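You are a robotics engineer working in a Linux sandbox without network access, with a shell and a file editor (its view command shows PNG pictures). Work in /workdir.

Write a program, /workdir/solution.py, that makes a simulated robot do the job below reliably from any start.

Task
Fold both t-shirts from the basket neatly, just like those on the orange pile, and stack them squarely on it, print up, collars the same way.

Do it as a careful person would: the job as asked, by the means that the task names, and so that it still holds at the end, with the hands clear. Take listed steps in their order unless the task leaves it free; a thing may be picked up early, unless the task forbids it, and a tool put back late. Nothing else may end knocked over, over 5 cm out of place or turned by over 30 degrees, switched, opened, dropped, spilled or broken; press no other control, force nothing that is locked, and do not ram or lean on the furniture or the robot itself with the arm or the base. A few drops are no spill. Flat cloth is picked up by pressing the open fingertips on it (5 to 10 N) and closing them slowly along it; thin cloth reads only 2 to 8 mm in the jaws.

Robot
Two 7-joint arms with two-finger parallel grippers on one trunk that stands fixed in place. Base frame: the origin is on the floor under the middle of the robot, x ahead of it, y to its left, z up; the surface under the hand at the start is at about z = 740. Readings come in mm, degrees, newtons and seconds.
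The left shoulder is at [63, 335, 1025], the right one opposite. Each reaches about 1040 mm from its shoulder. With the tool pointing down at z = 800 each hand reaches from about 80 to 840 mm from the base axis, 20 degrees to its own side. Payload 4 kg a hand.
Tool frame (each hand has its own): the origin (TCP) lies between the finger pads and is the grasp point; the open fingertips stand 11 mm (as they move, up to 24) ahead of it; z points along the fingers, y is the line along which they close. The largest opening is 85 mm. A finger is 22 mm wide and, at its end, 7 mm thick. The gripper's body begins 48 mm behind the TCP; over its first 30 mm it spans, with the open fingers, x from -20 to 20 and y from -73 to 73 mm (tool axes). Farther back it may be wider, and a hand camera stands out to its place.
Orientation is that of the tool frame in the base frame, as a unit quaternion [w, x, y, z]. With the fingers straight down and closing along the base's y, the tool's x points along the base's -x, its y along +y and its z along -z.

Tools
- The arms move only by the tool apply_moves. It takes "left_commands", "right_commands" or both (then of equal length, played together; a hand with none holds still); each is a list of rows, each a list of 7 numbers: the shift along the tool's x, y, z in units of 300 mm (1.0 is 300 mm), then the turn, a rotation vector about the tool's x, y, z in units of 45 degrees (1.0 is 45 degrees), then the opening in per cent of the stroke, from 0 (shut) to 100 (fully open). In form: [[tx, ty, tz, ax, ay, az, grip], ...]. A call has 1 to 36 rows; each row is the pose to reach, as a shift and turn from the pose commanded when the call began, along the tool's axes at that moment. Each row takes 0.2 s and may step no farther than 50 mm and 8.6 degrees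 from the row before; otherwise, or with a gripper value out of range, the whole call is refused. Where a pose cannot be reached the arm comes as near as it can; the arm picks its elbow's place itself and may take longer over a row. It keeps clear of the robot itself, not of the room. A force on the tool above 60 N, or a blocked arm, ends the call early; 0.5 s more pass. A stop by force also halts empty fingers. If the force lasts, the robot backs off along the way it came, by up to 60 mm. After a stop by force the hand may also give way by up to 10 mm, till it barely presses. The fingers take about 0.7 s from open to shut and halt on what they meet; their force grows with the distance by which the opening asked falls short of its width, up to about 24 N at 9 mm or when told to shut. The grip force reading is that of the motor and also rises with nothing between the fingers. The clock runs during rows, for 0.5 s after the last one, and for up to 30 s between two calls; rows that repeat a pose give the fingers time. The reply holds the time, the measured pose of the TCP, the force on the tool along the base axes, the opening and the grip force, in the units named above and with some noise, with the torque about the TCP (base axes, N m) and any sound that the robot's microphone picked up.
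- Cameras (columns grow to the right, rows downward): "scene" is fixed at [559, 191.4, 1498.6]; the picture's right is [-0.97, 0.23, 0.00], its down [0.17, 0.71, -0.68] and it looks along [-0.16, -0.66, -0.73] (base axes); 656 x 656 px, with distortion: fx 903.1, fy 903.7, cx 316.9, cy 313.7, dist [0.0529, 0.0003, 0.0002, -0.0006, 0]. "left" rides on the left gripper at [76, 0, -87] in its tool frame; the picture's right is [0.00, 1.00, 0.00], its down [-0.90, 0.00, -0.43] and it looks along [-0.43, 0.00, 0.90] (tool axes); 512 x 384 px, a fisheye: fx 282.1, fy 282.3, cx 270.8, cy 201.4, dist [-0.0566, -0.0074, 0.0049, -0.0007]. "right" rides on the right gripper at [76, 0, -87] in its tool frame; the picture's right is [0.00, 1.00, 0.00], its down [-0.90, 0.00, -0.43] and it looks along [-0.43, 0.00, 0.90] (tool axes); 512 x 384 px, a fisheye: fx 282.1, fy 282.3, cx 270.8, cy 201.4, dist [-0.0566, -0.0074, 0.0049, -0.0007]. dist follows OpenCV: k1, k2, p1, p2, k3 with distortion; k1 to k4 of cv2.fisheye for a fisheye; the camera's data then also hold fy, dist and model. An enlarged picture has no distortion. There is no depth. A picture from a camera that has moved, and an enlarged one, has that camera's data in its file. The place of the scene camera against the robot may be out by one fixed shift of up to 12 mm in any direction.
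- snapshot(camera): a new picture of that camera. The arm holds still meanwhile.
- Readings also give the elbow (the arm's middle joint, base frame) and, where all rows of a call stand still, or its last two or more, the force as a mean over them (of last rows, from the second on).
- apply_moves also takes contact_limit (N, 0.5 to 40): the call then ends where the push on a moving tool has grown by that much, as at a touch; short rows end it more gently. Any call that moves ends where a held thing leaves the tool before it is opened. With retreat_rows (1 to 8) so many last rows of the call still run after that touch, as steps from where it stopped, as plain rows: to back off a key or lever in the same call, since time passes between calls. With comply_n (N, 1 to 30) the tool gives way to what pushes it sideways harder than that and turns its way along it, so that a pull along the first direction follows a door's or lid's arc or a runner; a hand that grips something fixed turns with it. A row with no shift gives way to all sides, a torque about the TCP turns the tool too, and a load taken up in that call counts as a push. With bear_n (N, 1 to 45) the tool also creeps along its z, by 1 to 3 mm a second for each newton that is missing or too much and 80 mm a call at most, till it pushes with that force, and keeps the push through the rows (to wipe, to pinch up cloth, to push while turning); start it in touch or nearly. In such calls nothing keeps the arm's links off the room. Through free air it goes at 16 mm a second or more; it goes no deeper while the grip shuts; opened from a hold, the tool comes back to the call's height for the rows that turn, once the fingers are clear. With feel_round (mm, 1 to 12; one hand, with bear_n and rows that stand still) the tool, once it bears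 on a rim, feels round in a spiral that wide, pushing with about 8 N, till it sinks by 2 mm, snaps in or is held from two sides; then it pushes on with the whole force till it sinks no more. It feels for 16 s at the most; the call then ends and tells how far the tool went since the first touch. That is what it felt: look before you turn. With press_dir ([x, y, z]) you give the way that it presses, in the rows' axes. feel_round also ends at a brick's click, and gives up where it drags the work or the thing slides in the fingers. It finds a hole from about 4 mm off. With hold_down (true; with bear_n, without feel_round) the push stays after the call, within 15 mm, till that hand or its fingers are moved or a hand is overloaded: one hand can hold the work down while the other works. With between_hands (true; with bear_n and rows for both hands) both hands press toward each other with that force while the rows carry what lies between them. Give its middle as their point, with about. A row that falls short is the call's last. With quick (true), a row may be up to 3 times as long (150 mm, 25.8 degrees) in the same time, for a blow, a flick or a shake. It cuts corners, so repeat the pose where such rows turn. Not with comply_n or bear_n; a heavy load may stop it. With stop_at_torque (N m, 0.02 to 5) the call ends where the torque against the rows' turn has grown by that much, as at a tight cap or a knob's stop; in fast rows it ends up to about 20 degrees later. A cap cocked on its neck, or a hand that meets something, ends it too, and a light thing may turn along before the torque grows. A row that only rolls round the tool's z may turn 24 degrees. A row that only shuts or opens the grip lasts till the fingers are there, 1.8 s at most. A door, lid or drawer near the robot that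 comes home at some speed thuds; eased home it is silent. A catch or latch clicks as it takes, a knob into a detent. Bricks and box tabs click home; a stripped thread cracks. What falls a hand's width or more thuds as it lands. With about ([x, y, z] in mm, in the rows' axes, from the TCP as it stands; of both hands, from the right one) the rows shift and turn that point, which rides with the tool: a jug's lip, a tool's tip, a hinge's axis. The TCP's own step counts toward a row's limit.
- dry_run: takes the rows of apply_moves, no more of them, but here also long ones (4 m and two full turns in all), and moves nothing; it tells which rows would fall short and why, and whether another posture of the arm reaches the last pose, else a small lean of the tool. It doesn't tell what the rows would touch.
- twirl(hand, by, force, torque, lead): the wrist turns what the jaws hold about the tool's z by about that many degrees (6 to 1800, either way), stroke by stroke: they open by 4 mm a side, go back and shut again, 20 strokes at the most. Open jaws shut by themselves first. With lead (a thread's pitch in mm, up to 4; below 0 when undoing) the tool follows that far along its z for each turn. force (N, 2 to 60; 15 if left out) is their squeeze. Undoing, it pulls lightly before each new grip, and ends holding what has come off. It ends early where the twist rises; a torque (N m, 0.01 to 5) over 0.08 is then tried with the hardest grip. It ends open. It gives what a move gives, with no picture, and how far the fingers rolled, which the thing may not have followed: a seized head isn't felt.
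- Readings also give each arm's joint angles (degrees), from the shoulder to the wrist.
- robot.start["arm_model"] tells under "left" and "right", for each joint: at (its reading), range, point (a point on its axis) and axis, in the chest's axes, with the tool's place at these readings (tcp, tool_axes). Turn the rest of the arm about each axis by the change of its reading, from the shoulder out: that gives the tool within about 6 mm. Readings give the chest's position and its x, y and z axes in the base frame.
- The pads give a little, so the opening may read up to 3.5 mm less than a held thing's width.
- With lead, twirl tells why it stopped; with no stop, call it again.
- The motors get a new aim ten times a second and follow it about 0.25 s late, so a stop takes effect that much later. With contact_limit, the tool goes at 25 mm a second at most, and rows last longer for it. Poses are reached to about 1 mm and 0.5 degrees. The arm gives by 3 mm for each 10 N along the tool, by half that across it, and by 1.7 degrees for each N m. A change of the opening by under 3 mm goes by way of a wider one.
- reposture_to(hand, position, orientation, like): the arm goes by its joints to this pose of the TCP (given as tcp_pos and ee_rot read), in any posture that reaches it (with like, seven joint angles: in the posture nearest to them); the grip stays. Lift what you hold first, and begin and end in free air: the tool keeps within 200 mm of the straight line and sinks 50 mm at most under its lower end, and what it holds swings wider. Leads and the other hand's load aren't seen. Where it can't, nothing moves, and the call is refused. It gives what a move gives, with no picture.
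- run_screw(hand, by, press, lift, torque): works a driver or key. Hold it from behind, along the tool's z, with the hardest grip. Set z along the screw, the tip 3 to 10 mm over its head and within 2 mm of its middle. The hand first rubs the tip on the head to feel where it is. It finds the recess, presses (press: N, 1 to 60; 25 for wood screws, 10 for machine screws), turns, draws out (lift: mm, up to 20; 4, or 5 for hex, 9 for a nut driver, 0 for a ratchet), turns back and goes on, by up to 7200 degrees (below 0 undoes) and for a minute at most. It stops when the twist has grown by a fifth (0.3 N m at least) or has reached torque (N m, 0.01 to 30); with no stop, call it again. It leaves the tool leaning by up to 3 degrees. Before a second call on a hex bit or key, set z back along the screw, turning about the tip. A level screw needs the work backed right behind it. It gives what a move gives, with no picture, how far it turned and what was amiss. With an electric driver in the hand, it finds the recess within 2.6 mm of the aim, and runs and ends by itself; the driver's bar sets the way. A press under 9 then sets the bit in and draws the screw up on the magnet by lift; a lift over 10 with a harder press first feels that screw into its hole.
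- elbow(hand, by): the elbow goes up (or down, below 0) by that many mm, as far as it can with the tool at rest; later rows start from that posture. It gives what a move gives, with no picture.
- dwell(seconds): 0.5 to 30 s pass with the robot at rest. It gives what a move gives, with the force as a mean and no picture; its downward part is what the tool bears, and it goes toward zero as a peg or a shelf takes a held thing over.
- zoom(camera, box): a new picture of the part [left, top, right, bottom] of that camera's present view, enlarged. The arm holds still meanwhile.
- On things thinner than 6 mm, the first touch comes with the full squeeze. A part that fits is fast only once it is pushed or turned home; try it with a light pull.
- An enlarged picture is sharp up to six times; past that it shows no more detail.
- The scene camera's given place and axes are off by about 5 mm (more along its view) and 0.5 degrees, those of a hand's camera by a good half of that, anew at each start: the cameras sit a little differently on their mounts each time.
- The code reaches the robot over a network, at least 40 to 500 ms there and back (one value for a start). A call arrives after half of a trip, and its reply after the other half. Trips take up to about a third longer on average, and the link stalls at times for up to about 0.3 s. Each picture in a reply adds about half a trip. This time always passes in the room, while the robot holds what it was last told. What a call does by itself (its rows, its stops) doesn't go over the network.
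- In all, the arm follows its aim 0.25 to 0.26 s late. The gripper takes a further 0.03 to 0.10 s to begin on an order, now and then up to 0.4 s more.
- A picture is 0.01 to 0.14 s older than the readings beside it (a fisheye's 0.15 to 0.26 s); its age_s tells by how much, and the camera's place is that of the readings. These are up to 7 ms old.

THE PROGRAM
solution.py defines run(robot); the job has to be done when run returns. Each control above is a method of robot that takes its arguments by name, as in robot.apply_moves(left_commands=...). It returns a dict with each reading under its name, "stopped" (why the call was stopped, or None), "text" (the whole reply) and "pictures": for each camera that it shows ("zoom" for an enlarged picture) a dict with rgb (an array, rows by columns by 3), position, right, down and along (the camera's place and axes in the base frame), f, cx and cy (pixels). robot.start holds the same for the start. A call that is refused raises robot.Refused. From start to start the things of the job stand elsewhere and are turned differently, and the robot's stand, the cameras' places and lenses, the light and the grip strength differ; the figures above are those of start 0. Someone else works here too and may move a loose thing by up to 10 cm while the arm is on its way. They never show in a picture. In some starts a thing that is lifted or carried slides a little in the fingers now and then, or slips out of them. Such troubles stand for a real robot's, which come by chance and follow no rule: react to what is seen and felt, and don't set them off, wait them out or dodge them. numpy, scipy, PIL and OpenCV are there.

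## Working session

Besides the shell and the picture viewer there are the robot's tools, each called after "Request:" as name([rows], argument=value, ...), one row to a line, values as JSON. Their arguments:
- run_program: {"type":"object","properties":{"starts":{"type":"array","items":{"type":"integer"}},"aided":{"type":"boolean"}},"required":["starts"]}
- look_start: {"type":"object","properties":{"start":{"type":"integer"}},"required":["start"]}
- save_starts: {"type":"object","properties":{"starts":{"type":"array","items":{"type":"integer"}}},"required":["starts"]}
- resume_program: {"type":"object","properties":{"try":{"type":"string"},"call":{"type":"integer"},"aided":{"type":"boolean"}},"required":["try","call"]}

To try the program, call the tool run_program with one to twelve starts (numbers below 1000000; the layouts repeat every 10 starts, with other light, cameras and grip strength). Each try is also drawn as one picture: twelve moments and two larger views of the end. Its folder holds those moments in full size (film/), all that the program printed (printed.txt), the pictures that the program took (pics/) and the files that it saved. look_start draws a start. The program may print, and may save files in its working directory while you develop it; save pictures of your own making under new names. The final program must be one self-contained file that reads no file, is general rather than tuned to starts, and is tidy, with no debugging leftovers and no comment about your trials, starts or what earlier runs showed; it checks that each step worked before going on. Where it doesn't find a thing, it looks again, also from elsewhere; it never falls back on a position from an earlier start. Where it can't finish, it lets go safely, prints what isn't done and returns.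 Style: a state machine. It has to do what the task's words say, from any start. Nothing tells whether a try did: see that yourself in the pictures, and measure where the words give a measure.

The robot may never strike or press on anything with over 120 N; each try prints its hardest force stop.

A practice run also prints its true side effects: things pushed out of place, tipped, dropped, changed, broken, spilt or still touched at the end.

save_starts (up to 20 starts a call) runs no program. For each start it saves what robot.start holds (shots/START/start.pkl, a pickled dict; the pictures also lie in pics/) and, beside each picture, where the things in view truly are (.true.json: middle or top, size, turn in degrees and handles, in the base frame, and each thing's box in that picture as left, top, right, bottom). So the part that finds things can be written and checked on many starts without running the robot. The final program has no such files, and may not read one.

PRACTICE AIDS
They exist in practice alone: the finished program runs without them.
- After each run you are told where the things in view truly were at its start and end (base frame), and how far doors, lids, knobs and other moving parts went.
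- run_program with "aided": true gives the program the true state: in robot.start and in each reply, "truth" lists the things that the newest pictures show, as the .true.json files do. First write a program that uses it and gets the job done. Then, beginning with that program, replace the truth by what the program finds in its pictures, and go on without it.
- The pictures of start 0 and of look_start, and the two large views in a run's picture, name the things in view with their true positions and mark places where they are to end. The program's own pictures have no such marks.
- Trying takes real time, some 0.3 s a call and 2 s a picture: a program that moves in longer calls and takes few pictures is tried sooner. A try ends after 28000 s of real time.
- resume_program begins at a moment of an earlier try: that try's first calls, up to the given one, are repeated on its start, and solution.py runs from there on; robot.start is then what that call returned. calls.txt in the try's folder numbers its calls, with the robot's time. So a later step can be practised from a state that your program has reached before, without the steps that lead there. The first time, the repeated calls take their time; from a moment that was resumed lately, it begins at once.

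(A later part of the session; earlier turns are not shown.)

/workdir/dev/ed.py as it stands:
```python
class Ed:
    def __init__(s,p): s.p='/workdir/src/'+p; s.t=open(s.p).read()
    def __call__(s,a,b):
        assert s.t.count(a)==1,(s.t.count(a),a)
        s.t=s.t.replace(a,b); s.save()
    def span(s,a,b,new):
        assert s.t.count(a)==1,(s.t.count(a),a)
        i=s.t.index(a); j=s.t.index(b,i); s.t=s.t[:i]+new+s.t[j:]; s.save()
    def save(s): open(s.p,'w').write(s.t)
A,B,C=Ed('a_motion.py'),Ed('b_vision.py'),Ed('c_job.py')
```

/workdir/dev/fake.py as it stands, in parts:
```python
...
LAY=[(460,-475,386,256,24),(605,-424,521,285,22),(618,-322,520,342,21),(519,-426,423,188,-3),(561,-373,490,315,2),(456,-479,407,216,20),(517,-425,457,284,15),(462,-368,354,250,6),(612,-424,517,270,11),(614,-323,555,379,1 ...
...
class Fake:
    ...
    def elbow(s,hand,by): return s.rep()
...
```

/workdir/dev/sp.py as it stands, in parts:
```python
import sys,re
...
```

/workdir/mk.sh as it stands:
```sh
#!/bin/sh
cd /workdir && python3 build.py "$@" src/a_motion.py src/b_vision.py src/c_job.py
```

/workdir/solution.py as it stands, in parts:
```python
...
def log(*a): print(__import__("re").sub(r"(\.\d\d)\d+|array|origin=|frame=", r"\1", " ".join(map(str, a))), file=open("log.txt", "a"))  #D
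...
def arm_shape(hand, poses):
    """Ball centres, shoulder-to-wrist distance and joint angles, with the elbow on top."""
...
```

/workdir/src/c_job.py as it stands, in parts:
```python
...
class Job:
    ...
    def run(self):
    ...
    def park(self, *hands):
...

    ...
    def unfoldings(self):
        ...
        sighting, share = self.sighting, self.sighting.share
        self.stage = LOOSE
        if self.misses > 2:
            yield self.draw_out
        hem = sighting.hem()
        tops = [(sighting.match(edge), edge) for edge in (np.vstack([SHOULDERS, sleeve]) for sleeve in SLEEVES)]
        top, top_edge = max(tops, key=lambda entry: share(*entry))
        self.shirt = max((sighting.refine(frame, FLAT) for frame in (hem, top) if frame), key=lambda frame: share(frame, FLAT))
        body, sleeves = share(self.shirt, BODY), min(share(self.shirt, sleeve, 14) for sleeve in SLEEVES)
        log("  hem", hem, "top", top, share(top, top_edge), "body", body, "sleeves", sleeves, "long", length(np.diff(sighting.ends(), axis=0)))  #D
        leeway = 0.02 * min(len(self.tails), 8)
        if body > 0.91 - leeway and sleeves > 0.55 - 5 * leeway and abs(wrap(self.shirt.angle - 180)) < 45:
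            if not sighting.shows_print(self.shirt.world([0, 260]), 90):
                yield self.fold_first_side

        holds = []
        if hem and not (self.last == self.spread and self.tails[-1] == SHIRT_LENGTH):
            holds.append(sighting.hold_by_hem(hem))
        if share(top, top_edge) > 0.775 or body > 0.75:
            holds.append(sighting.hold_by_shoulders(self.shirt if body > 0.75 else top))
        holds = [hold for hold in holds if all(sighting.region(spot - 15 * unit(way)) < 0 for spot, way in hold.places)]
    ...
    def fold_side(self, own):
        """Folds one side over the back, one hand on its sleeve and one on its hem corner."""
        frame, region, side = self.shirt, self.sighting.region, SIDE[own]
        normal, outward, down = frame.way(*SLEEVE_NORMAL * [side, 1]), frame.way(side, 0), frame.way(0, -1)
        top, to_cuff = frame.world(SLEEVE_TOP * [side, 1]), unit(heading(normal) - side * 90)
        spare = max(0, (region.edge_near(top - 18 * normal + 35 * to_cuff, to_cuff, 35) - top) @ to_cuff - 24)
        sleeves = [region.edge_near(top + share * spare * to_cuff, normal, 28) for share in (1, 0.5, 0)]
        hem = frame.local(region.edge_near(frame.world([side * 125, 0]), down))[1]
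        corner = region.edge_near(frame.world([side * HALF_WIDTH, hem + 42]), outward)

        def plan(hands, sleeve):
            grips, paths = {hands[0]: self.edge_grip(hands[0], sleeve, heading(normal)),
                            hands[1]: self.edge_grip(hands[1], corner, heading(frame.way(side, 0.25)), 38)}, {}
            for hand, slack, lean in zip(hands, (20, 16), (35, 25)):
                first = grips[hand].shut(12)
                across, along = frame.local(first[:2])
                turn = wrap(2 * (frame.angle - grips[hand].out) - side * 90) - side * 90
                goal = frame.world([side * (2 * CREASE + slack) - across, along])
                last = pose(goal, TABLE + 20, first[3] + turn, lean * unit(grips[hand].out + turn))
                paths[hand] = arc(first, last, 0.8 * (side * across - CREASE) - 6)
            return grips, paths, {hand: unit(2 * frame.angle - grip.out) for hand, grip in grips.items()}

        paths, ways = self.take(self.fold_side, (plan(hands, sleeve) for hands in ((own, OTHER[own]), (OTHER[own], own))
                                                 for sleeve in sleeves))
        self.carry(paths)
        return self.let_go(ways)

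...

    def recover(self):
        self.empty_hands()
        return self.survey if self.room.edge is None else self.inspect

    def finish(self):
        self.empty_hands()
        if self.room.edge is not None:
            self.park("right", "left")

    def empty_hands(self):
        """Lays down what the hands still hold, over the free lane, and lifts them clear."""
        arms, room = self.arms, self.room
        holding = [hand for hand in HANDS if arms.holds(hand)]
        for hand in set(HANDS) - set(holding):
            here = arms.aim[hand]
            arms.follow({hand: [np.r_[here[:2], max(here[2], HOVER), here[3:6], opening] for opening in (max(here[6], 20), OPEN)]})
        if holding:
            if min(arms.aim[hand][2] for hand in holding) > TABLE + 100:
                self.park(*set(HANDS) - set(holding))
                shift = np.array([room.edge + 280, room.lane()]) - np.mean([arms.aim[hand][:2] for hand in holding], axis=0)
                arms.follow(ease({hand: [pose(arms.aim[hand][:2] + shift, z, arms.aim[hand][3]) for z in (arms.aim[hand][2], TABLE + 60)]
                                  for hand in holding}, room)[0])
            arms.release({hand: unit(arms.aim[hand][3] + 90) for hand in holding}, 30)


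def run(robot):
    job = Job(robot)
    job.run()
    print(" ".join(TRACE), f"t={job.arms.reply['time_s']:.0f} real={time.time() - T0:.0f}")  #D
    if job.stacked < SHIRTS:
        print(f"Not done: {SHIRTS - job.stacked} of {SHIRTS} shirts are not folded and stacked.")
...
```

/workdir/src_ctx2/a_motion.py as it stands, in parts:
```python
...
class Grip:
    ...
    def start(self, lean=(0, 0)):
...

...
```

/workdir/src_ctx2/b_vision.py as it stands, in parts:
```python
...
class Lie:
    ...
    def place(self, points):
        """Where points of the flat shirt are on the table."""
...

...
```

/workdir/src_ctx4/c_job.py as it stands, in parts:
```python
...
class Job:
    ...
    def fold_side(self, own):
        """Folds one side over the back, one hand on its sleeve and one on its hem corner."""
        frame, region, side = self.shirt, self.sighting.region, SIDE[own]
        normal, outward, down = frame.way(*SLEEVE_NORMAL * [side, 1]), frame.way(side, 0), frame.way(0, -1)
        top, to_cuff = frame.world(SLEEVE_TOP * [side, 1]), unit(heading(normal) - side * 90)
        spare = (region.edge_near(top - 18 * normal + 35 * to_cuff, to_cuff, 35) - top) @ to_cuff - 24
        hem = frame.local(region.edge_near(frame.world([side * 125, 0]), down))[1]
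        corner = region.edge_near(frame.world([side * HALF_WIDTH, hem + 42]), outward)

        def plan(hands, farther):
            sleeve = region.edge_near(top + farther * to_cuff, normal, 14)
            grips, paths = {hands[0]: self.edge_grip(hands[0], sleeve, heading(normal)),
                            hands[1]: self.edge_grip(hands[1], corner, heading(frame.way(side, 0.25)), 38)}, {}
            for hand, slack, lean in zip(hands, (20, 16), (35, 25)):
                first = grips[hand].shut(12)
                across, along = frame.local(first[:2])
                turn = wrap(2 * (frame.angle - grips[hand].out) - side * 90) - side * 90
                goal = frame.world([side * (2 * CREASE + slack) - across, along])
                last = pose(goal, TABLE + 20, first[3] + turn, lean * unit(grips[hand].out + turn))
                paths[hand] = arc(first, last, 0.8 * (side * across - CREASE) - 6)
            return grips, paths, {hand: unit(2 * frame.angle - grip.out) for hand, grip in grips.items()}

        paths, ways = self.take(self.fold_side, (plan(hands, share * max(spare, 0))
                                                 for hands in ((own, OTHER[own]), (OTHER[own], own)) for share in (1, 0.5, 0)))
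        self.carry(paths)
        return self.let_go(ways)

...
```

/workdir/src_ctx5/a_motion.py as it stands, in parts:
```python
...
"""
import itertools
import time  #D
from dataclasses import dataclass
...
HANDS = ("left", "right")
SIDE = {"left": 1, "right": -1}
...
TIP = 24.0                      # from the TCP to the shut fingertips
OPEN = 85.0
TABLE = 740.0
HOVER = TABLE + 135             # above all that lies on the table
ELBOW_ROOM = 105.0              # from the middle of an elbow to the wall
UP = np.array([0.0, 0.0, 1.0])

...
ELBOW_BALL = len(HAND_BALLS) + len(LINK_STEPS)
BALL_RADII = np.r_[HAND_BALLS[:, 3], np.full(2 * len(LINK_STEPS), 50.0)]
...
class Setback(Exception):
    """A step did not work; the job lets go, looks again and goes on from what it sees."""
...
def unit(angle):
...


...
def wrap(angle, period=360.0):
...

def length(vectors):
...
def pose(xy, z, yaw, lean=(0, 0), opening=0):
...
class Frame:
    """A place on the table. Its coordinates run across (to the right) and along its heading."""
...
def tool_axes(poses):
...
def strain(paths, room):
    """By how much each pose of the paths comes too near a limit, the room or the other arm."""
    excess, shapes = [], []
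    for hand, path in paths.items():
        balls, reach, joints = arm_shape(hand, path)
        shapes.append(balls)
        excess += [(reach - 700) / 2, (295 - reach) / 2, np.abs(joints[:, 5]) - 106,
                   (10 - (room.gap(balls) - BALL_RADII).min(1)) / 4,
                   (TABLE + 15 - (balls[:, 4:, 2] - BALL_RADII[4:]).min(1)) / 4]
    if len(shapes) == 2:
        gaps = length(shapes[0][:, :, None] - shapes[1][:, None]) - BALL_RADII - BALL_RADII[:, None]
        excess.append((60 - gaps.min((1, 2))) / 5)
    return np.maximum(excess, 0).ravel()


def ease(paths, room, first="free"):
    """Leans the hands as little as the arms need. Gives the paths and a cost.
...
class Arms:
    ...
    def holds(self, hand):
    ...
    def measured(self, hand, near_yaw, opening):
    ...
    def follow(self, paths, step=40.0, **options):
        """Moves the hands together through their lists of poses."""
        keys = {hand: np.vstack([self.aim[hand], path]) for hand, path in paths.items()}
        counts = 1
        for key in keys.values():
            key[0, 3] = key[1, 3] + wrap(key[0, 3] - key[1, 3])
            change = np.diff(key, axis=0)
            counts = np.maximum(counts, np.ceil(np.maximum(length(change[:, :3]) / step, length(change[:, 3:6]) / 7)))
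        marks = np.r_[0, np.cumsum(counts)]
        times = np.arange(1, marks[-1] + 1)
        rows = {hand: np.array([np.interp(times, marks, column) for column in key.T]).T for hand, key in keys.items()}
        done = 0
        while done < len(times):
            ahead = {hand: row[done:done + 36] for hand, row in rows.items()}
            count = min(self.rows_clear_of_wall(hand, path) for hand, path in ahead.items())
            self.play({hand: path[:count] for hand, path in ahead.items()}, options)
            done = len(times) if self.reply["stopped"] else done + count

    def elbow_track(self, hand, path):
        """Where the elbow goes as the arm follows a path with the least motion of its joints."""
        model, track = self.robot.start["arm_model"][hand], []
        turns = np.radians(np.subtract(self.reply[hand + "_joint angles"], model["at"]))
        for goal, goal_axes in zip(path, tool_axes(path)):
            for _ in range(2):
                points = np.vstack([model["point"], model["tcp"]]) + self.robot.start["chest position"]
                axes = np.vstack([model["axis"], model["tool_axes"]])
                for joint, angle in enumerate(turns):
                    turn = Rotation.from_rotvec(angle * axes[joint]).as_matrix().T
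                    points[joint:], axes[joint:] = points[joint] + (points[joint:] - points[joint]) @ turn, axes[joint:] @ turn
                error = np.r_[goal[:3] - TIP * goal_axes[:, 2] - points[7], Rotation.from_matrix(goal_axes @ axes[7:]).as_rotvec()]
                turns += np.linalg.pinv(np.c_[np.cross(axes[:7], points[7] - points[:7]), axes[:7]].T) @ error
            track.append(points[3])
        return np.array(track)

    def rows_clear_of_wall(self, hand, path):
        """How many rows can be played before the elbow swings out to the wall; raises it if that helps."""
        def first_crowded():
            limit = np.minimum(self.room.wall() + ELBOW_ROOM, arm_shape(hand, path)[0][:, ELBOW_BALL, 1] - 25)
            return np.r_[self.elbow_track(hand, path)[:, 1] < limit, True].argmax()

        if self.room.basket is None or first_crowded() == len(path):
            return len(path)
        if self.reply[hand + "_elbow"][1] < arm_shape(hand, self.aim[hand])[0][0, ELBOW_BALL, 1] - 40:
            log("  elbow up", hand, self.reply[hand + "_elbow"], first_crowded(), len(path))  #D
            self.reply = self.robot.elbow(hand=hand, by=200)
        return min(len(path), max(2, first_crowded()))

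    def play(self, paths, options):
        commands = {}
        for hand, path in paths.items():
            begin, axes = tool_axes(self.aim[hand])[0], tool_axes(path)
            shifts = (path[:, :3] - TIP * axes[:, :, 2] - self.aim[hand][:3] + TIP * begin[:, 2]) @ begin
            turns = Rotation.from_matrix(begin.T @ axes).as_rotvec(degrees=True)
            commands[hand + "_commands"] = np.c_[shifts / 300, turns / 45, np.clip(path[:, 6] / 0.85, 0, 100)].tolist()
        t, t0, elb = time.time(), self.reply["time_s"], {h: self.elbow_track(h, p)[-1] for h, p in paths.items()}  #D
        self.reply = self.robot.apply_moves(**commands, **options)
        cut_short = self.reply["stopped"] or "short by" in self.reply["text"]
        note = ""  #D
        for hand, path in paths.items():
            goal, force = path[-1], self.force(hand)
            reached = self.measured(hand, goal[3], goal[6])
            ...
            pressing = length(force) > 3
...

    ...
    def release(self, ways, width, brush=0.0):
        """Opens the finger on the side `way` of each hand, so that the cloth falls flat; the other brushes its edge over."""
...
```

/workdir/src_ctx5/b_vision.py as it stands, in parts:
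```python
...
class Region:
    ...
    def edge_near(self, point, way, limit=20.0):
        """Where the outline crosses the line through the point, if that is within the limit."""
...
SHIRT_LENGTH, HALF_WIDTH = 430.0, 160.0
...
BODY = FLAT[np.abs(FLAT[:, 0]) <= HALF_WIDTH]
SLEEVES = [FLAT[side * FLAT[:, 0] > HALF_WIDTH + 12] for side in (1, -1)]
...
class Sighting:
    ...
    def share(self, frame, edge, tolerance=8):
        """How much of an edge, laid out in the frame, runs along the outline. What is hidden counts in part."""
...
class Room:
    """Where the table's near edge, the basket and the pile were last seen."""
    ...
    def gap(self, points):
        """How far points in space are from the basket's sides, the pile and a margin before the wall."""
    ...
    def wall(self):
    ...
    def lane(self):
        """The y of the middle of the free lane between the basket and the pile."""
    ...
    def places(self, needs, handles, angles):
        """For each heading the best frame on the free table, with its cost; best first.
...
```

```bash
cd /workdir; cat > dev/drift2.py <<'EOF'
import sys,re,glob; sys.path[:0]=['/workdir']
from solution import *
for d in sys.argv[1:]:
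    prev={}
    for l in open(d+'/log.txt'):
        if l.startswith('=='): st=l.split()[2]; k=l.split()[1]
        if 'travel' in l: prev.pop('left' if ' left ' in l else 'right',None)
        if 'elbow up' in l: prev.pop(l.split()[2],None)
        for m in re.finditer(r'\| ([lr]) \[([^\]]*)\] err .*? E \[([^\]]*)\] d(-?\d+)',l):
            h={'l':'left','r':'right'}[m[1]]; p=np.r_[np.array(m[2].split(),float),0]; e=np.array(m[3].split(),float)
            b,_,q=arm_shape(h,p); sw=(e-b[0,16])[1]
            if abs(int(m[4]))>14: print(d[-10:],k,st,h,'before',round(prev.get(h,0)),'after',round(sw),'pred',round(sw-int(m[4])),'q6',round(q[0,5]),l.split()[1],'rows')
            prev[h]=sw
EOF
python3 dev/drift2.py runs/020_* runs/021_*
```

```text
20_start20 0 survey right before 0 after 46 pred 30 q6 85 8 rows
20_start20 12 fold_second_side right before -1 after -25 pred -9 q6 34 8 rows
20_start21 0 survey right before 0 after 46 pred 7 q6 85 9 rows
20_start21 2 fetch right before -5 after -51 pred 69 q6 -48 10 rows
20_start21 4 spread right before -36 after -136 pred -111 q6 -25 8 rows
20_start21 19 fetch right before 60 after -18 pred 58 q6 -51 7 rows
20_start21 21 stretch left before 23 after 6 pred 66 q6 70 18 rows
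20_start21 21 stretch left before 6 after 118 pred 139 q6 24 16 rows
20_start21 23 spread right before -47 after -124 pred -108 q6 -24 8 rows
20_start22 2 fetch right before 25 after 48 pred 69 q6 -53 9 rows
20_start22 2 fetch right before 48 after 17 pred 84 q6 50 8 rows
20_start22 12 fold_second_side right before -1 after -27 pred 101 q6 -13 30 rows
20_start22 12 fold_second_side right before -27 after -8 pred 26 q6 11 8 rows
20_start22 14 fold_in_half left before 59 after 139 pred 166 q6 -18 2 rows
20_start22 14 fold_in_half left before 122 after -26 pred -49 q6 68 13 rows
20_start22 19 fetch right before 87 after 53 pred 73 q6 -51 6 rows
20_start22 19 fetch right before 53 after 6 pred 92 q6 48 8 rows
20_start22 31 spread right before -3 after -111 pred -126 q6 -47 14 rows
20_start22 37 fold_in_half left before 88 after -10 pred -27 q6 69 14 rows
20_start22 39 stack left before -25 after -4 pred -21 q6 106 12 rows
20_start23 0 survey right before 0 after 47 pred 32 q6 84 8 rows
20_start23 4 spread left before 48 after 96 pred 115 q6 61 16 rows
20_start23 4 spread right before 19 after 69 pred 54 q6 -19 16 rows
20_start23 8 spread left before 11 after -8 pred -23 q6 69 16 rows
20_start23 23 stretch left before 18 after 10 pred -264 q6 71 23 rows
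20_start27 0 survey right before 0 after 48 pred 2 q6 84 9 rows
20_start27 21 spread right before 12 after 106 pred 79 q6 23 12 rows
20_start27 35 fold_in_half right before 0 after -10 pred -56 q6 16 6 rows
20_start27 35 fold_in_half right before -10 after 46 pred 30 q6 71 9 rows
20_start29 2 fetch right before 26 after 46 pred 66 q6 -55 9 rows
20_start29 2 fetch right before 46 after 24 pred 76 q6 51 8 rows
20_start29 10 fold_first_side left before 0 after 13 pred -11 q6 74 6 rows
20_start29 19 fetch right before 78 after 54 pred 71 q6 -51 6 rows
20_start29 19 fetch right before 54 after 16 pred 89 q6 47 8 rows
20_start29 21 stretch left before 24 after 10 pred -229 q6 66 18 rows
21_start32 2 fetch right before 86 after 51 pred 100 q6 -48 8 rows
21_start32 10 draw_out right before 0 after -135 pred -220 q6 -22 2 rows
21_start32 12 recover right before -135 after -54 pred -26 q6 58 7 rows
21_start32 12 recover right before -54 after -55 pred -70 q6 62 8 rows
21_start32 14 draw_out left before -93 after 1 pred -100 q6 39 8 rows
21_start32 16 stretch left before 27 after 12 pred 53 q6 62 17 rows
21_start32 18 draw_out left before -94 after -2 pred -91 q6 41 8 rows
21_start32 32 stretch left before 62 after 11 pred -19 q6 65 25 rows
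21_start33 6 spread left before 43 after 61 pred 81 q6 62 14 rows
21_start33 6 spread right before -13 after 57 pred 36 q6 -19 14 rows
21_start33 10 spread left before 15 after -2 pred -20 q6 61 14 rows
21_start33 29 spread right before 5 after 61 pred 43 q6 -15 13 rows
21_start34 15 stretch left before 22 after 8 pred -11 q6 84 27 rows
21_start35 4 spread left before 32 after 26 pred -45 q6 -29 14 rows
21_start35 17 recover left before -48 after 14 pred -65 q6 36 8 rows
21_start35 29 stretch left before 14 after 5 pred -51 q6 89 22 rows
21_start36 0 survey right before 0 after 209 pred -3 q6 84 7 rows
21_start36 4 stretch left before 17 after 11 pred -14 q6 79 21 rows
21_start38 0 survey right before 0 after 216 pred -17 q6 84 9 rows
21_start38 2 fetch right before 12 after -12 pred 63 q6 -50 10 rows
21_start38 17 fetch right before 70 after -36 pred 51 q6 -53 7 rows
```

```bash
cd /workdir; PYTHONPATH=dev python3 - <<'EOF'
from ed import *
A("ELBOW_ROOM = 105.0              # from the middle of an elbow to the wall\n",
"""ELBOW_ROOM = 115.0              # from the middle of an elbow to the wall
ELBOW_SWING = 240.0             # how far an elbow may swing aside
FINE = 4                        # poses checked for each row of a move
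""")
A("""                   (10 - (room.gap(balls) - BALL_RADII).min(1)) / 4,
""","""                   (10 - (room.gap(balls) - BALL_RADII).min(1)) / 4,
                   (room.wall() + ELBOW_ROOM + 20 - balls[:, ELBOW_BALL, 1]) / 4,
""")
A.span("        times = np.arange(1, marks[-1] + 1)\n","    def elbow_track(",
"""        times = np.arange(FINE * marks[-1] + 1) / FINE
        fine = {hand: np.array([np.interp(times, marks, column) for column in key.T]).T for hand, key in keys.items()}
        done = 0
        while done < len(times) - 1:
            end = done + min(self.free_way(hand, path[done:done + 35 * FINE + 1]) for hand, path in fine.items())
            if end == done:
                raise Setback("there is no room for an elbow")
            rows = [*range(done + FINE - done % FINE, end, FINE), end]
            self.play({hand: path[rows] for hand, path in fine.items()}, options)
            done = len(times) if self.reply["stopped"] else end

""")
A.span("    def elbow_track(","    def play(",
'''    def elbow_track(self, hand, path):
        """Where the elbow goes as the arm follows a path with the least motion of its joints."""
        model, track = self.robot.start["arm_model"][hand], []
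        turns = np.radians(np.subtract(self.reply[hand + "_joint angles"], model["at"]))
        for goal, goal_axes in zip(path, tool_axes(path)):
            points = np.vstack([model["point"], model["tcp"]]) + self.robot.start["chest position"]
            axes = np.vstack([model["axis"], model["tool_axes"]])
            for joint, angle in enumerate(turns):
                turn = Rotation.from_rotvec(angle * axes[joint]).as_matrix().T
                points[joint:], axes[joint:] = points[joint] + (points[joint:] - points[joint]) @ turn, axes[joint:] @ turn
            error = np.r_[goal[:3] - TIP * goal_axes[:, 2] - points[7], Rotation.from_matrix(goal_axes @ axes[7:]).as_rotvec()]
            change = np.linalg.pinv(np.c_[np.cross(axes[:7], points[7] - points[:7]), axes[:7]].T) @ error
            track.append(points[3] + change[:3] @ np.cross(axes[:3], points[3] - points[:3]))
            turns += change
        return np.array(track)

    def free_way(self, hand, path):
        """The last pose of a path that is reached before the elbow swings too far. Raises the elbow if that helps."""
        def last_free():
            swing = 1.25 * (self.elbow_track(hand, path) - top)
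            excess = np.maximum(self.room.wall() + ELBOW_ROOM - (top + swing)[:, 1], length(swing) - ELBOW_SWING)
            return np.r_[excess > max(0, excess[0] + 2), True].argmax() - 1

        top = arm_shape(hand, path)[0][:, ELBOW_BALL]
        if self.room.basket is None or last_free() == len(path) - 1:
            return len(path) - 1
        if length(self.reply[hand + "_elbow"] - top[0]) > 20:
            before, t0 = self.reply[hand + "_elbow"], self.reply["time_s"]  #D
            self.reply = self.robot.elbow(hand=hand, by=200)
            log("  elbow up", hand, before, self.reply[hand + "_elbow"], top[0], self.reply["time_s"] - t0, self.measured(hand, 0, 0)[:3] - self.aim[hand][:3], self.reply[hand + "_joint angles"])  #D
        return last_free()

''')
A('''{h: self.elbow_track(h, p)[-1] for h, p in paths.items()}''','''{h: self.elbow_track(h, np.repeat(p, 2, 0))[-1] for h, p in paths.items()}''')
A("import itertools\n","import contextlib\nimport itertools\n")
C.span("    def recover(self):","\n\ndef run(robot):",
'''    def recover(self):
        self.finish()
        return self.survey if self.room.edge is None else self.inspect

    def finish(self):
        """Lays down what the hands still hold, over the free lane, and takes them clear."""
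        arms, room = self.arms, self.room
        if room.edge is None:
            return
        holding = [hand for hand in HANDS if arms.holds(hand)]
        empty = [hand for hand in HANDS if hand not in holding]
        for hand in empty:
            here = arms.aim[hand]
            with contextlib.suppress(Setback):
                arms.follow({hand: [np.r_[here[:2], max(here[2], HOVER), here[3:6], opening] for opening in (max(here[6], 20), OPEN)]})
        if holding and min(arms.aim[hand][2] for hand in holding) > TABLE + 100:
            shift = np.array([room.edge + 280, room.lane()]) - np.mean([arms.aim[hand][:2] for hand in holding], axis=0)
            with contextlib.suppress(Setback):
                self.park(*empty)
                arms.follow(ease({hand: [pose(arms.aim[hand][:2] + shift, z, arms.aim[hand][3]) for z in (arms.aim[hand][2], TABLE + 60)]
                                  for hand in holding}, room)[0])
        if holding:
            arms.release({hand: unit(arms.aim[hand][3] + 90) for hand in holding}, 30)
        self.park("right", "left")
''')
EOF
./mk.sh; python3 dev/sp.py runs/020_* runs/021_* 2>&1 | cut -c1-150 | head -70
```

```text
020 20 4 S span -179 314 fr 760 -80 180 top [[29, -18], [26, 13]] end [[30, -4], [12, 7]] Fy 0.1 0.6 -> 0.62 0.63 0.35
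020 20 6 H span 95 260 fr 760 -80 180 top [[12, -14], [10, 12]] end [[1, -18], [-3, 12]] Fy -0.6 0.7 -> 0.81 0.91 0.41
020 20 8 S span 89 327 fr 760 -80 180 top [[29, -17], [26, 12]] end [[32, -3], [12, 6]] Fy 0.5 0.6 -> 0.95 0.89 0.62
020 20 23 S span 175 318 fr 760 -80 180 top [[29, -17], [26, 13]] end [[30, -4], [12, 7]] Fy -0.1 -0.2 -> 0.90 0.91 1.0
020 21 4 S span -178 320 fr 800 50 195 top [[26, -14], [40, 21]] end [[31, 1], [28, 24]] Fy -0.4 0.3 -> 0.67 0.68 0.56
020 21 6 H span 109 263 fr 800 50 195 top [[7, -11], [6, 11]] end [[-2, -18], [14, 14]] Fy 0.3 -0.1 -> 0.84 0.90 0.12
020 21 8 S span 109 324 fr 800 50 195 top [[26, -14], [40, 21]] end [[28, -1], [28, 19]] Fy -0.6 0. -> 0.87 0.93 0.62
020 21 23 S span 164 326 fr 800 50 195 top [[26, -12], [39, 22]] end [[32, 2], [28, 23]] Fy 0.7 -0.6 -> 0.73 0.73 0.62
020 21 25 H span 106 260 fr 800 40 195 top [[13, -12], [16, 15]] end [[-2, -19], [13, 13]] Fy 0.2 -0.9 -> 0.77 0.98 0.12
020 21 27 S span 108 321 fr 800 50 195 top [[26, -14], [39, 21]] end [[28, -1], [28, 19]] Fy -0.5 0.6 -> 0.93 0.98 0.64
020 22 4 S span 178 324 fr 810 150 200 top [[26, -9], [46, 27]] end [[26, 8], [38, 18]] Fy -0.3 -0.4 -> 0.68 0.55 0.47
020 22 6 H span 117 261 fr 810 140 200 top [[12, -10], [19, 19]] end [[-2, -18], [21, 18]] Fy 0.2 0.2 -> 0.82 0.78 0.60
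020 22 8 S span 109 341 fr 810 140 200 top [[26, -7], [46, 26]] end [[28, 8], [38, 17]] Fy 0.5 1.7 -> 0.75 0.81 0.54
020 22 23 S span 171 318 fr 810 140 200 top [[26, -8], [46, 27]] end [[27, 7], [38, 20]] Fy -0.6 1.3 -> 0.90 0.81 0.56
020 22 25 H span 112 254 fr 810 140 200 top [[13, -11], [20, 18]] end [[-2, -18], [21, 18]] Fy -0.5 -0.3 -> 0.81 0.91 0.25
020 22 27 S span 110 332 fr 810 140 200 top [[26, -8], [46, 27]] end [[28, 8], [37, 23]] Fy -0.5 1.2 -> 0.73 0.72 0.52
020 22 29 H span 116 259 fr 810 140 200 top [[12, -10], [20, 19]] end [[-2, -18], [21, 18]] Fy -0.1 0.5 -> 0.75 0.94 0.20
020 22 31 S span 110 326 fr 810 140 200 top [[26, -8], [45, 27]] end [[28, 8], [37, 24]] Fy 0.5 0. -> 0.73 0.82 0.58
020 23 4 S span -178 312 fr 890 -90 170 top [[54, -24], [42, 11]] end [[20, -11], [37, 0]] Fy 0.5 0.4 -> 0.62 0.67 0.08
020 23 6 H span 84 240 fr 890 -90 170 top [[14, -18], [12, 14]] end [[28, -22], [16, 18]] Fy -0.7 1.5 -> 0.71 0.91 0.5
020 23 8 S span 83 321 fr 890 -90 170 top [[53, -25], [42, 13]] end [[19, -11], [37, 1]] Fy -0.3 0.5 -> 0.67 0.81 0.58
020 23 28 H span 4 270 fr 890 -90 170 top [[19, -16], [15, 10]] end [[29, -18], [15, 15]] Fy -0.2 -0.2 -> 1.0 0.56 0.79
020 23 33 H span -179 271 fr 890 -90 170 top [[15, -16], [15, 10]] end [[28, -19], [16, 15]] Fy -0.2 0.1 -> 1.0 0.56 0.97
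020 23 35 S span 77 317 fr 890 -90 170 top [[54, -24], [42, 11]] end [[19, -12], [38, 0]] Fy -0.4 0.5 -> 0.85 0.95 0.83
020 27 4 S span -179 316 fr 840 -30 170 top [[43, -20], [34, 13]] end [[22, -15], [36, 0]] Fy -0.2 0.2 -> 0.62 0.70 0.58
020 27 6 H span 85 260 fr 840 -30 170 top [[19, -15], [17, 14]] end [[18, -14], [7, 18]] Fy 0.1 0.1 -> 0.79 0.95 0.54
020 27 21 S span 167 316 fr 840 -30 170 top [[42, -25], [34, 16]] end [[14, -27], [35, 1]] Fy -0.3 0.3 -> 0.85 0.72 0.58
020 27 23 H span 80 256 fr 840 -30 170 top [[19, -16], [17, 14]] end [[17, -15], [7, 18]] Fy 0.9 -0.3 -> 0.72 0.89 0.20
020 27 25 S span 81 321 fr 840 -30 170 top [[42, -26], [34, 16]] end [[13, -29], [35, 1]] Fy 0.1 0.7 -> 0.60 0.77 0.62
020 27 27 H span 80 270 fr 840 -30 170 top [[19, -15], [16, 13]] end [[18, -14], [7, 18]] Fy -0.7 1.5 -> 0.79 0.96 0.20
020 27 29 S span 78 319 fr 840 -30 170 top [[42, -25], [34, 15]] end [[14, -27], [35, 1]] Fy 0.4 -0.4 -> 0.85 0.95 0.54
020 29 4 S span 179 324 fr 820 120 190 top [[31, -11], [42, 25]] end [[22, 1], [36, 16]] Fy 0.6 0.7 -> 0.69 0.59 0.54
020 29 6 H span 103 262 fr 820 120 190 top [[14, -11], [19, 18]] end [[4, -15], [17, 19]] Fy 0. -0.1 -> 0.76 0.93 0.37
020 29 8 S span 100 326 fr 820 120 190 top [[31, -9], [42, 24]] end [[23, 3], [36, 16]] Fy -0.2 0.2 -> 0.78 0.97 0.54
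020 29 23 S span 170 317 fr 820 120 190 top [[31, -9], [42, 24]] end [[23, 4], [36, 15]] Fy 0. 0.5 -> 1.0 0.64 0.62
020 29 25 H span 108 252 fr 820 120 190 top [[14, -11], [18, 18]] end [[3, -15], [17, 19]] Fy -0.5 0.6 -> 0.84 0.95 0.56
021 32 4 S span 180 327 fr 910 40 180 top [[49, -19], [50, 22]] end [[41, -8], [48, 10]] Fy -0.7 0. -> 0.67 0.65 0.39
021 32 22 S span 167 319 fr 910 40 180 top [[50, -15], [51, 19]] end [[43, -6], [50, 9]] Fy -0.4 -0.2 -> 0.87 0.83 0.66
021 32 24 H span 90 259 fr 910 40 180 top [[24, -14], [26, 16]] end [[24, -15], [26, 18]] Fy -2.2 1. -> 0.78 0.97 0.16
021 32 26 S span 89 338 fr 910 40 180 top [[50, -14], [51, 19]] end [[43, -6], [50, 9]] Fy -0.1 -1. -> 0.65 0.72 0.60
021 32 28 H span 92 259 fr 900 40 180 top [[23, -14], [25, 16]] end [[22, -15], [24, 19]] Fy -1. 1. -> 0.84 0.95 0.45
021 33 6 S span 173 321 fr 890 -100 170 top [[54, -25], [42, 11]] end [[20, -13], [37, -1]] Fy -0.4 0.2 -> 0.75 0.62 0.91
021 33 8 H span 83 266 fr 890 -100 170 top [[16, -13], [13, 9]] end [[29, -19], [15, 14]] Fy -0.1 0.4 -> 0.76 0.94 0.16
021 33 10 S span 84 317 fr 890 -100 170 top [[54, -25], [42, 10]] end [[20, -12], [37, -1]] Fy 0.4 0.5 -> 0.62 0.75 0.29
021 33 12 H span 76 276 fr 910 -60 175 top [[26, -18], [22, 13]] end [[29, -19], [21, 16]] Fy -0.9 0.4 -> 0.78 0.89 0.16
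021 33 25 S span -180 309 fr 890 -100 170 top [[52, -29], [41, 11]] end [[8, -27], [36, 0]] Fy 0.2 -1.5 -> 0.65 0.53 0.12
021 33 27 H span 82 254 fr 890 -100 170 top [[15, -16], [12, 12]] end [[29, -21], [16, 16]] Fy -1.1 0.6 -> 0.65 0.87 0.0
021 33 29 S span 76 305 fr 890 -100 170 top [[52, -32], [41, 13]] end [[7, -30], [36, 1]] Fy 0.6 -0.6 -> 0.64 0.72 0.12
021 34 4 S span -178 321 fr 750 90 195 top [[19, -11], [33, 22]] end [[19, 6], [21, 17]] Fy 0.3 0.3 -> 0.67 0.61 0.60
021 34 6 H span 109 253 fr 750 90 195 top [[9, -12], [12, 16]] end [[-11, -18], [7, 14]] Fy -1. 0. -> 0.78 0.92 0.66
021 34 21 S span 65 334 fr 750 90 195 top [[19, -11], [33, 22]] end [[19, 5], [20, 16]] Fy -0.4 -0.1 -> 0.70 0.61 0.58
021 34 23 H span 106 269 fr 750 90 195 top [[9, -11], [12, 15]] end [[-11, -17], [7, 14]] Fy 0. -0.5 -> 0.84 0.95 0.47
021 34 31 H span 83 253 fr 750 90 195 top [[9, -11], [12, 16]] end [[-11, -18], [7, 14]] Fy -0.3 0.1 -> 0.57 0.67 0.0
021 35 4 S span 179 312 fr 690 -10 195 top [[12, -11], [22, 19]] end [[30, 1], [9, 25]] Fy -0.8 0.5 -> 0.70 0.63 0.43
021 35 6 H span 108 266 fr 690 -10 195 top [[6, -13], [6, 12]] end [[-20, -18], [-7, 8]] Fy -0.4 -0.3 -> 0.75 0.97 0.54
021 35 19 H span 103 261 fr 690 -10 195 top [[6, -12], [6, 12]] end [[-20, -18], [-7, 8]] Fy -0.3 -0.2 -> 0.85 0.95 0.41
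021 36 9 H span -178 265 fr 710 20 190 top [[6, -12], [6, 12]] end [[-16, -16], [-5, 11]] Fy 0.5 -0.4 -> 1.0 0.61 0.70
021 36 11 S span 98 314 fr 710 20 190 top [[16, -9], [24, 17]] end [[25, 8], [10, 11]] Fy -0.9 -0.7 -> 0.72 0.66 0.64
021 36 13 H span 99 285 fr 710 20 190 top [[7, -12], [8, 13]] end [[-16, -16], [-5, 11]] Fy 0.3 0.4 -> 0.87 0.96 0.56
021 36 27 S span 9 344 fr 710 20 190 top [[13, -24], [23, 20]] end [[15, 1], [9, 14]] Fy -0.8 0.1 -> 0.67 0.69 0.68
021 36 29 H span 99 270 fr 710 20 190 top [[7, -12], [8, 13]] end [[-15, -16], [-5, 11]] Fy -0.2 0.4 -> 0.78 0.96 0.43
021 38 4 S span 178 318 fr 800 70 200 top [[24, -12], [42, 24]] end [[34, 2], [33, 26]] Fy -0.4 -0.3 -> 0.70 0.61 0.56
021 38 6 H span 116 263 fr 800 70 200 top [[8, -11], [5, 12]] end [[-4, -19], [17, 13]] Fy -1.2 1.1 -> 0.81 0.95 0.54
021 38 21 S span 171 316 fr 800 70 200 top [[25, -11], [42, 24]] end [[35, 3], [33, 26]] Fy -0.8 0.1 -> 0.98 0.63 0.56
021 38 23 H span 113 249 fr 800 70 200 top [[12, -12], [16, 17]] end [[-4, -20], [17, 14]] Fy -0.6 0.1 -> 0.83 0.93 0.33
021 38 25 S span 110 321 fr 800 70 200 top [[24, -11], [42, 24]] end [[35, 2], [33, 26]] Fy -0.1 -0.1 -> 0.84 0.92 0.45
```

```bash
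cd /workdir; cat > dev/pick.py <<'EOF'
import sys,cv2,numpy as np,os
ims=[]
for a in sys.argv[1:]:
    r,s,k=a.split(':')
    for kk in k.split(','):
        im=cv2.imread(f'/workdir/runs/{r}_start{s}/s{int(kk):02d}.png')
        if im is None: im=np.zeros((430,570,3),'u1')
        o=(im[...,2].astype(int)-im[...,0]>60)&(im[...,2]>120)
        g=(im[...,1]==255)&(im[...,0]==0)&(im[...,2]==0)
        ys,xs=np.nonzero(g if g.any() else o); cy,cx=(int(ys.mean()),int(xs.mean())) if len(ys) else (200,280)
        p=cv2.copyMakeBorder(im,150,150,150,150,0)[cy+15:cy+285,cx:cx+300].copy(); cv2.putText(p,f'{r} {s} {kk}',(3,14),0,.45,(0,255,255)); ims.append(p)
N=int(os.environ.get('N',5))
while len(ims)%N: ims.append(ims[0]*0)
cv2.imwrite('/workdir/view/a.png',np.vstack([np.hstack(ims[i:i+N]) for i in range(0,len(ims),N)]))
EOF
python3 dev/pick.py 021:32:25,29 021:33:9,13,28 020:21:7,26 020:22:26,30 020:27:24 020:27:7,9,11,13 020:20:7
```

```text
(no output)
```

View /workdir/view/a.png

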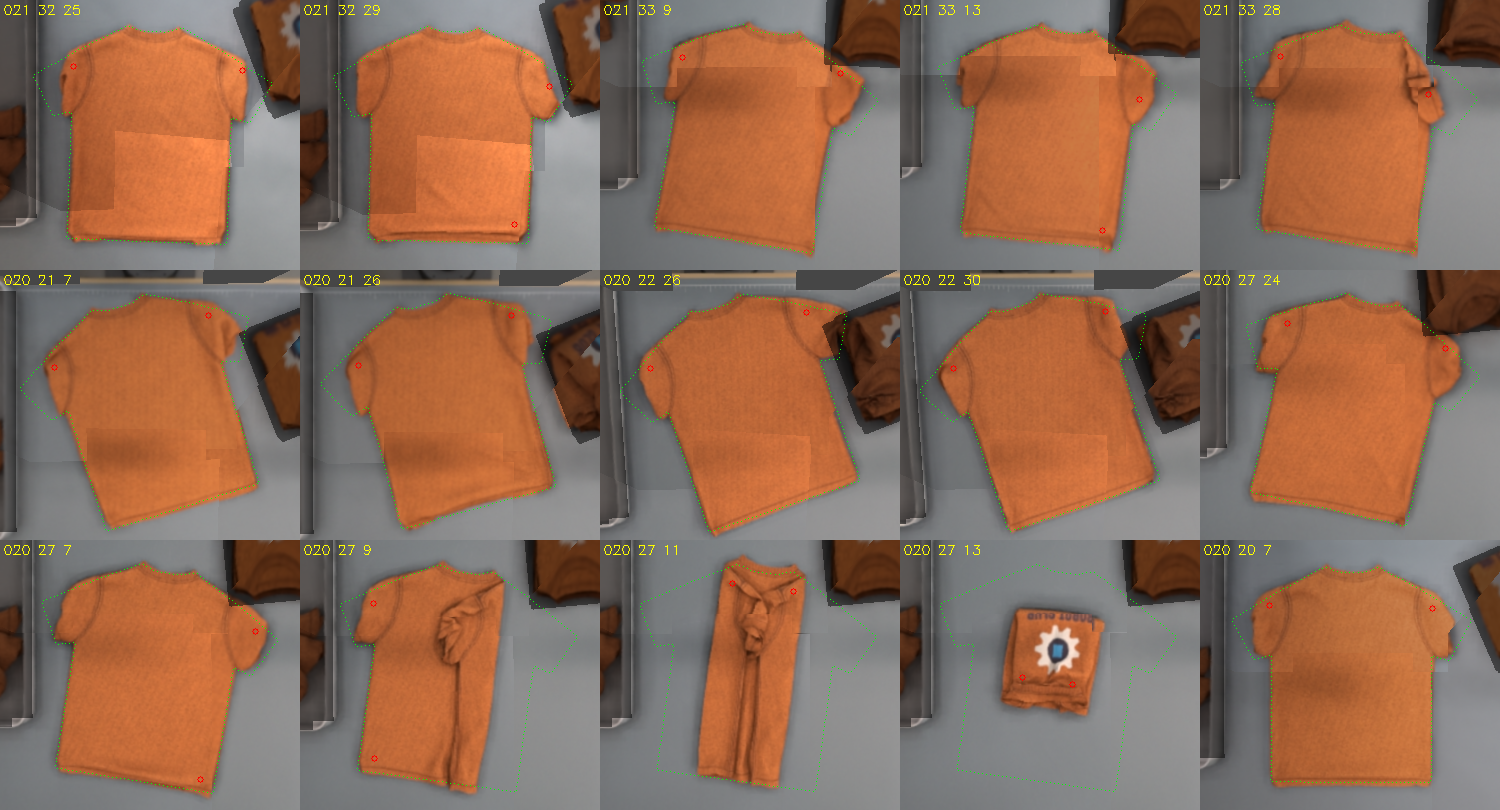

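```bash
cd /workdir; PYTHONPATH=dev python3 - <<'EOF'
from ed import *
C("""        body, sleeves = share(self.shirt, BODY), min(share(self.shirt, sleeve, 14) for sleeve in SLEEVES)
""","""        body = share(self.shirt, BODY)
        sleeves = min(share(self.shirt, sleeve, 14) for sleeve in SLEEVES)  #D
""")
C("""        leeway = 0.02 * min(len(self.tails), 8)
        if body > 0.91 - leeway and sleeves > 0.55 - 5 * leeway and abs(wrap(self.shirt.angle - 180)) < 45:
""","""        if body > 0.9 - 0.02 * min(len(self.tails), 7) and abs(wrap(self.shirt.angle - 180)) < 45:
""")
C("""        spare = max(0, (region.edge_near(top - 18 * normal + 35 * to_cuff, to_cuff, 35) - top) @ to_cuff - 24)
        sleeves = [region.edge_near(top + share * spare * to_cuff, normal, 28) for share in (1, 0.5, 0)]
""","""        spare = (region.edge_near(top - 18 * normal + 35 * to_cuff, to_cuff, 35) - top) @ to_cuff - 24
        sleeves = [region.edge_near(top + (spare - back) * to_cuff, normal, 24) for back in (0, 15, 30)]
""")
EOF
./mk.sh; cat > dev/pl.py <<'EOF'
import sys; sys.path[:0]=['/workdir','/workdir/dev']
from fake import *
for n,(bx,by,px,py,ph) in enumerate(LAY):
    r=Room(); r.basket=Frame(np.array([bx,by],float),0); r.pile=Frame(np.array([px,py],float),ph); r.edge=bx-262
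    needs = [(side * across, along, clear, slack) for side in (1, -1) for across, along, clear, slack in
                 ((160, 0, 20, 8), (185, 45, 25, 8), (160, 150, 15, 8), (197, 244, 8, 12), (240, 324, 10, 14),
                  (178, 350, 34, 4), (205, 390, 20, 12), (110, 405, 15, 12), (55, SHIRT_LENGTH, 25, 8))]
    handles = [(hand, (side * across, along)) for hand, side in SIDE.items()
                   for across, along in ((130, 36), (172, 350), (-172, 330), (-130, 130))]
    p=r.places(needs,handles,range(155,216,5))
    print(n,[(round(c,1),*f.origin.astype(int).tolist(),f.angle) for c,f in p[:7]])
EOF
python3 dev/pl.py; grep -h "basket" runs/021_start32/log.txt | head -3;  grep -h "basket" runs/020_start22/log.txt | head -3; grep -h " pile " runs/021_start32/log.txt | head -3;  grep -h " pile " runs/020_start22/log.txt | head -3
```

```text
0 [(2.2, 660, 20, 200), (2.2, 660, 40, 205), (2.3, 680, 60, 210), (2.3, 680, -10, 195), (2.3, 690, 110, 215), (2.5, 750, -60, 185), (2.5, 760, -110, 175)]
1 [(2.7, 800, 40, 195), (2.8, 800, 60, 200), (3.2, 810, 90, 205), (3.6, 800, 10, 190), (4.0, 810, 120, 210), (6.1, 820, 130, 215), (6.4, 860, -80, 175)]
2 [(9.5, 810, 150, 200), (9.9, 820, 170, 205), (11.0, 810, 190, 210), (12.1, 800, 130, 195), (12.5, 810, 210, 215), (18.9, 800, 90, 190), (19.5, 900, 30, 180)]
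3 [(9.4, 890, -100, 170), (9.8, 880, -130, 165), (11.4, 910, -70, 175), (14.3, 890, -130, 160), (14.6, 920, -30, 180), (18.5, 840, 100, 215), (19.3, 940, 0, 185)]
4 [(2.8, 760, 110, 200), (3.1, 750, 90, 195), (3.4, 760, 130, 205), (4.3, 760, 150, 210), (5.2, 770, 170, 215), (5.4, 750, 60, 190), (8.5, 820, 20, 185)]
5 [(2.4, 710, 30, 205), (2.4, 710, 80, 215), (2.4, 700, 50, 210), (2.7, 690, -20, 195), (2.7, 700, 10, 200), (3.9, 810, -150, 170), (4.2, 820, -140, 155)]
6 [(2.3, 710, 40, 195), (2.4, 720, 60, 200), (2.4, 730, 90, 205), (2.4, 710, 20, 190), (2.5, 740, 110, 210), (2.7, 750, 130, 215), (3.3, 710, -10, 185)]
7 [(3.0, 830, -60, 165), (3.1, 840, -30, 170), (3.5, 860, -10, 175), (3.8, 840, -60, 160), (4.4, 880, 20, 180), (6.1, 890, 50, 185), (9.5, 840, -90, 155)]
8 [(3.1, 800, 60, 200), (3.3, 810, 90, 205), (3.8, 810, 110, 210), (4.4, 800, 40, 195), (5.0, 800, 130, 215), (8.1, 860, -80, 175), (8.3, 850, 0, 190)]
9 [(3.3, 810, 120, 190), (3.4, 810, 140, 195), (4.1, 810, 90, 185), (4.3, 820, 160, 200), (7.0, 830, 180, 205), (8.0, 800, 50, 180), (8.3, 830, 20, 175)]
  basket 2.63 Frame(([ 618., -316.]), angle=0)
  basket 2.44 Frame(([ 618., -316.]), angle=0)
  basket 3.03 Frame(([ 618., -318.]), angle=0)
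  basket 2.52 Frame(([ 620., -318.]), angle=0)
  basket 2.64 Frame(([ 620., -318.]), angle=0)
  basket 3.05 Frame(([ 618., -320.]), angle=0)
  pile [(Frame(([515.6, 343.5]), angle=20.73), ([174.1, 205.1]), ([485. , 332.4]))]
  pile [(Frame(([509.9, 345.2]), angle=15.97), ([174.1, 205.8]), ([477.6, 336.5]))]
  pile [(Frame(([516.1, 340. ]), angle=21.39), ([177.2, 207.5]), ([486. , 328.8]))]
```

```bash
cd /workdir; PYTHONPATH=dev python3 - <<'EOF'
from ed import *
C("((place[1].angle - 180) / 15)**2","((place[1].angle - 180) / 20)**2")
B("(np.maximum(reach - 700, 0) / 145)**6","(np.maximum(reach - 700, 0) / 138)**6")
EOF
./mk.sh; cat dev/bz.py; python3 dev/bz.py runs/021_start3[3-8] runs/020_start20 runs/020_start21; python3 dev/tr.py runs/021_start3[3-8] runs/020_start20 runs/020_start21| cut -c1-200; tail -3 runs/020_start20/truth.txt | cut -c1-900
```

```text
#!/usr/bin/env python3
"""bz.py rundirs.. : the close look before each stack and the zoom after it"""
import sys,glob,os,cv2,numpy as np
out=[]
n=lambda f:int(os.path.basename(f).split('_')[0])
for d in sys.argv[1:]:
    fs=sorted(glob.glob(d+'/pics/*_left.png')+glob.glob(d+'/pics/*_right.png')+glob.glob(d+'/pics/*_zoom.png'),key=n)
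    for i,f in enumerate(fs):
        if 'zoom' in f and i>5:
            a=cv2.imread(fs[i-4]); z=cv2.imread(f)
            m=((a[...,2].astype(int)-a[...,0])>70).astype('u1'); m[:,:150]=0; m[:,390:]=0; m[290:]=0
            k,l,s,c=cv2.connectedComponentsWithStats(m); j=1+s[1:,4].argmax()
            a=cv2.resize(cv2.getRectSubPix(a,(190,190),tuple(map(float,c[j]))),(310,310),interpolation=cv2.INTER_CUBIC)
            h=z.shape[0]; z=cv2.resize(z[int(h*.2):int(h*.96),int(h*.12):int(h*.88)],(310,310),interpolation=cv2.INTER_AREA)
            cv2.putText(a,d.split('start')[1]+f' {n(f)}',(3,14),0,.5,(0,255,255)); out.append(np.hstack([a,z]))
while len(out)%3: out.append(out[0]*0)
cv2.imwrite('view/a.png',np.vstack([np.hstack(out[i:i+3]) for i in range(0,len(out),3)]))
021_start33 table open 0.28 box 172 226 z 774 top 892
021_start33 table open 0.25 box 180 196 z 755 top 790
021_start33 PILE  open 0.24 box 176 195 z 797 top 828 turn 5 mid [3, -2] neck [-13, 91, 795] hem [[-41, 95, 792], [1, 76, 795]] tips [[26, -1], [-62, -26]]
021_start38 table open 0.3 box 179 231 z 771 top 882
021_start38 table open 0.27 box 185 203 z 754 top 777
021_start38 PILE  open 0.25 box 175 197 z 796 top 827 turn 3 mid [-3, -8] neck [21, 91, 801] hem [[-36, 87, 805], [31, 89, 803]] tips [[-19, -21], [13, -14]]
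020_start20 table open 0.27 box 174 218 z 777 top 891
020_start20 table open 0.29 box 178 241 z 771 top 882
020_start20 table open 0.25 box 170 201 z 755 top 789
020_start20 PILE  open 0.26 box 173 202 z 819 top 846 turn 8 mid [14, 8] neck [2, 118, 811] hem [[-59, 104, 818], [43, 128, 795]] tips [[12, -34], [67, -8]]
020_start20 PILE  open 0.26 box 175 216 z 794 top 814 turn -2 mid [-1, -2] neck [19, 112, 782] hem [[-33, 79, 788], [27, 84, 797]] tips [[34, -32], [-6, -8]]
020_start21 table open 0.28 box 174 228 z 777 top 886
020_start21 table open 0.26 box 182 203 z 754 top 791
020_start21 table open 0.29 box 172 234 z 771 top 882
020_start21 table open 0.25 box 175 199 z 754 top 783
020_start21 PILE  open 0.25 box 173 201 z 817 top 853 turn 0 mid [-4, -6] neck [8, 96, 828] hem [[-40, 94, 817], [41, 94, 825]] tips [[-23, -27], [28, 18]]
020_start21 PILE  open 0.28 box 191 209 z 793 top 817 turn 2 mid [3, -4] neck [-12, 98, 794] hem [[-28, 78, 793], [52, 86, 800]] tips [[-1, -8], [26, 28]]
None {'name': 'shirt basket', 'centre': [460.0, -475.0, 765.0], 'size': [280.0, 500.0, 50.0], 'yaw': -91.0, 'tilt': 0, 'foot_top_z': [740.0, 790.0]}
None {'name': 'folded orange t-shirt', 'centre': [386.0, 256.0, 771.0], 'size': [189.0, 229.0, 21.0], 'yaw': -66.0, 'tilt': 0, 'foot_top_z': [761.0, 782.0]}
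None {'name': 'folded orange t-shirt', 'centre': [393.0, 263.0, 750.0], 'size': [189.0, 229.0, 21.0], 'yaw': -68.0, 'tilt': 0, 'foot_top_z': [738.0, 762.0]}
```

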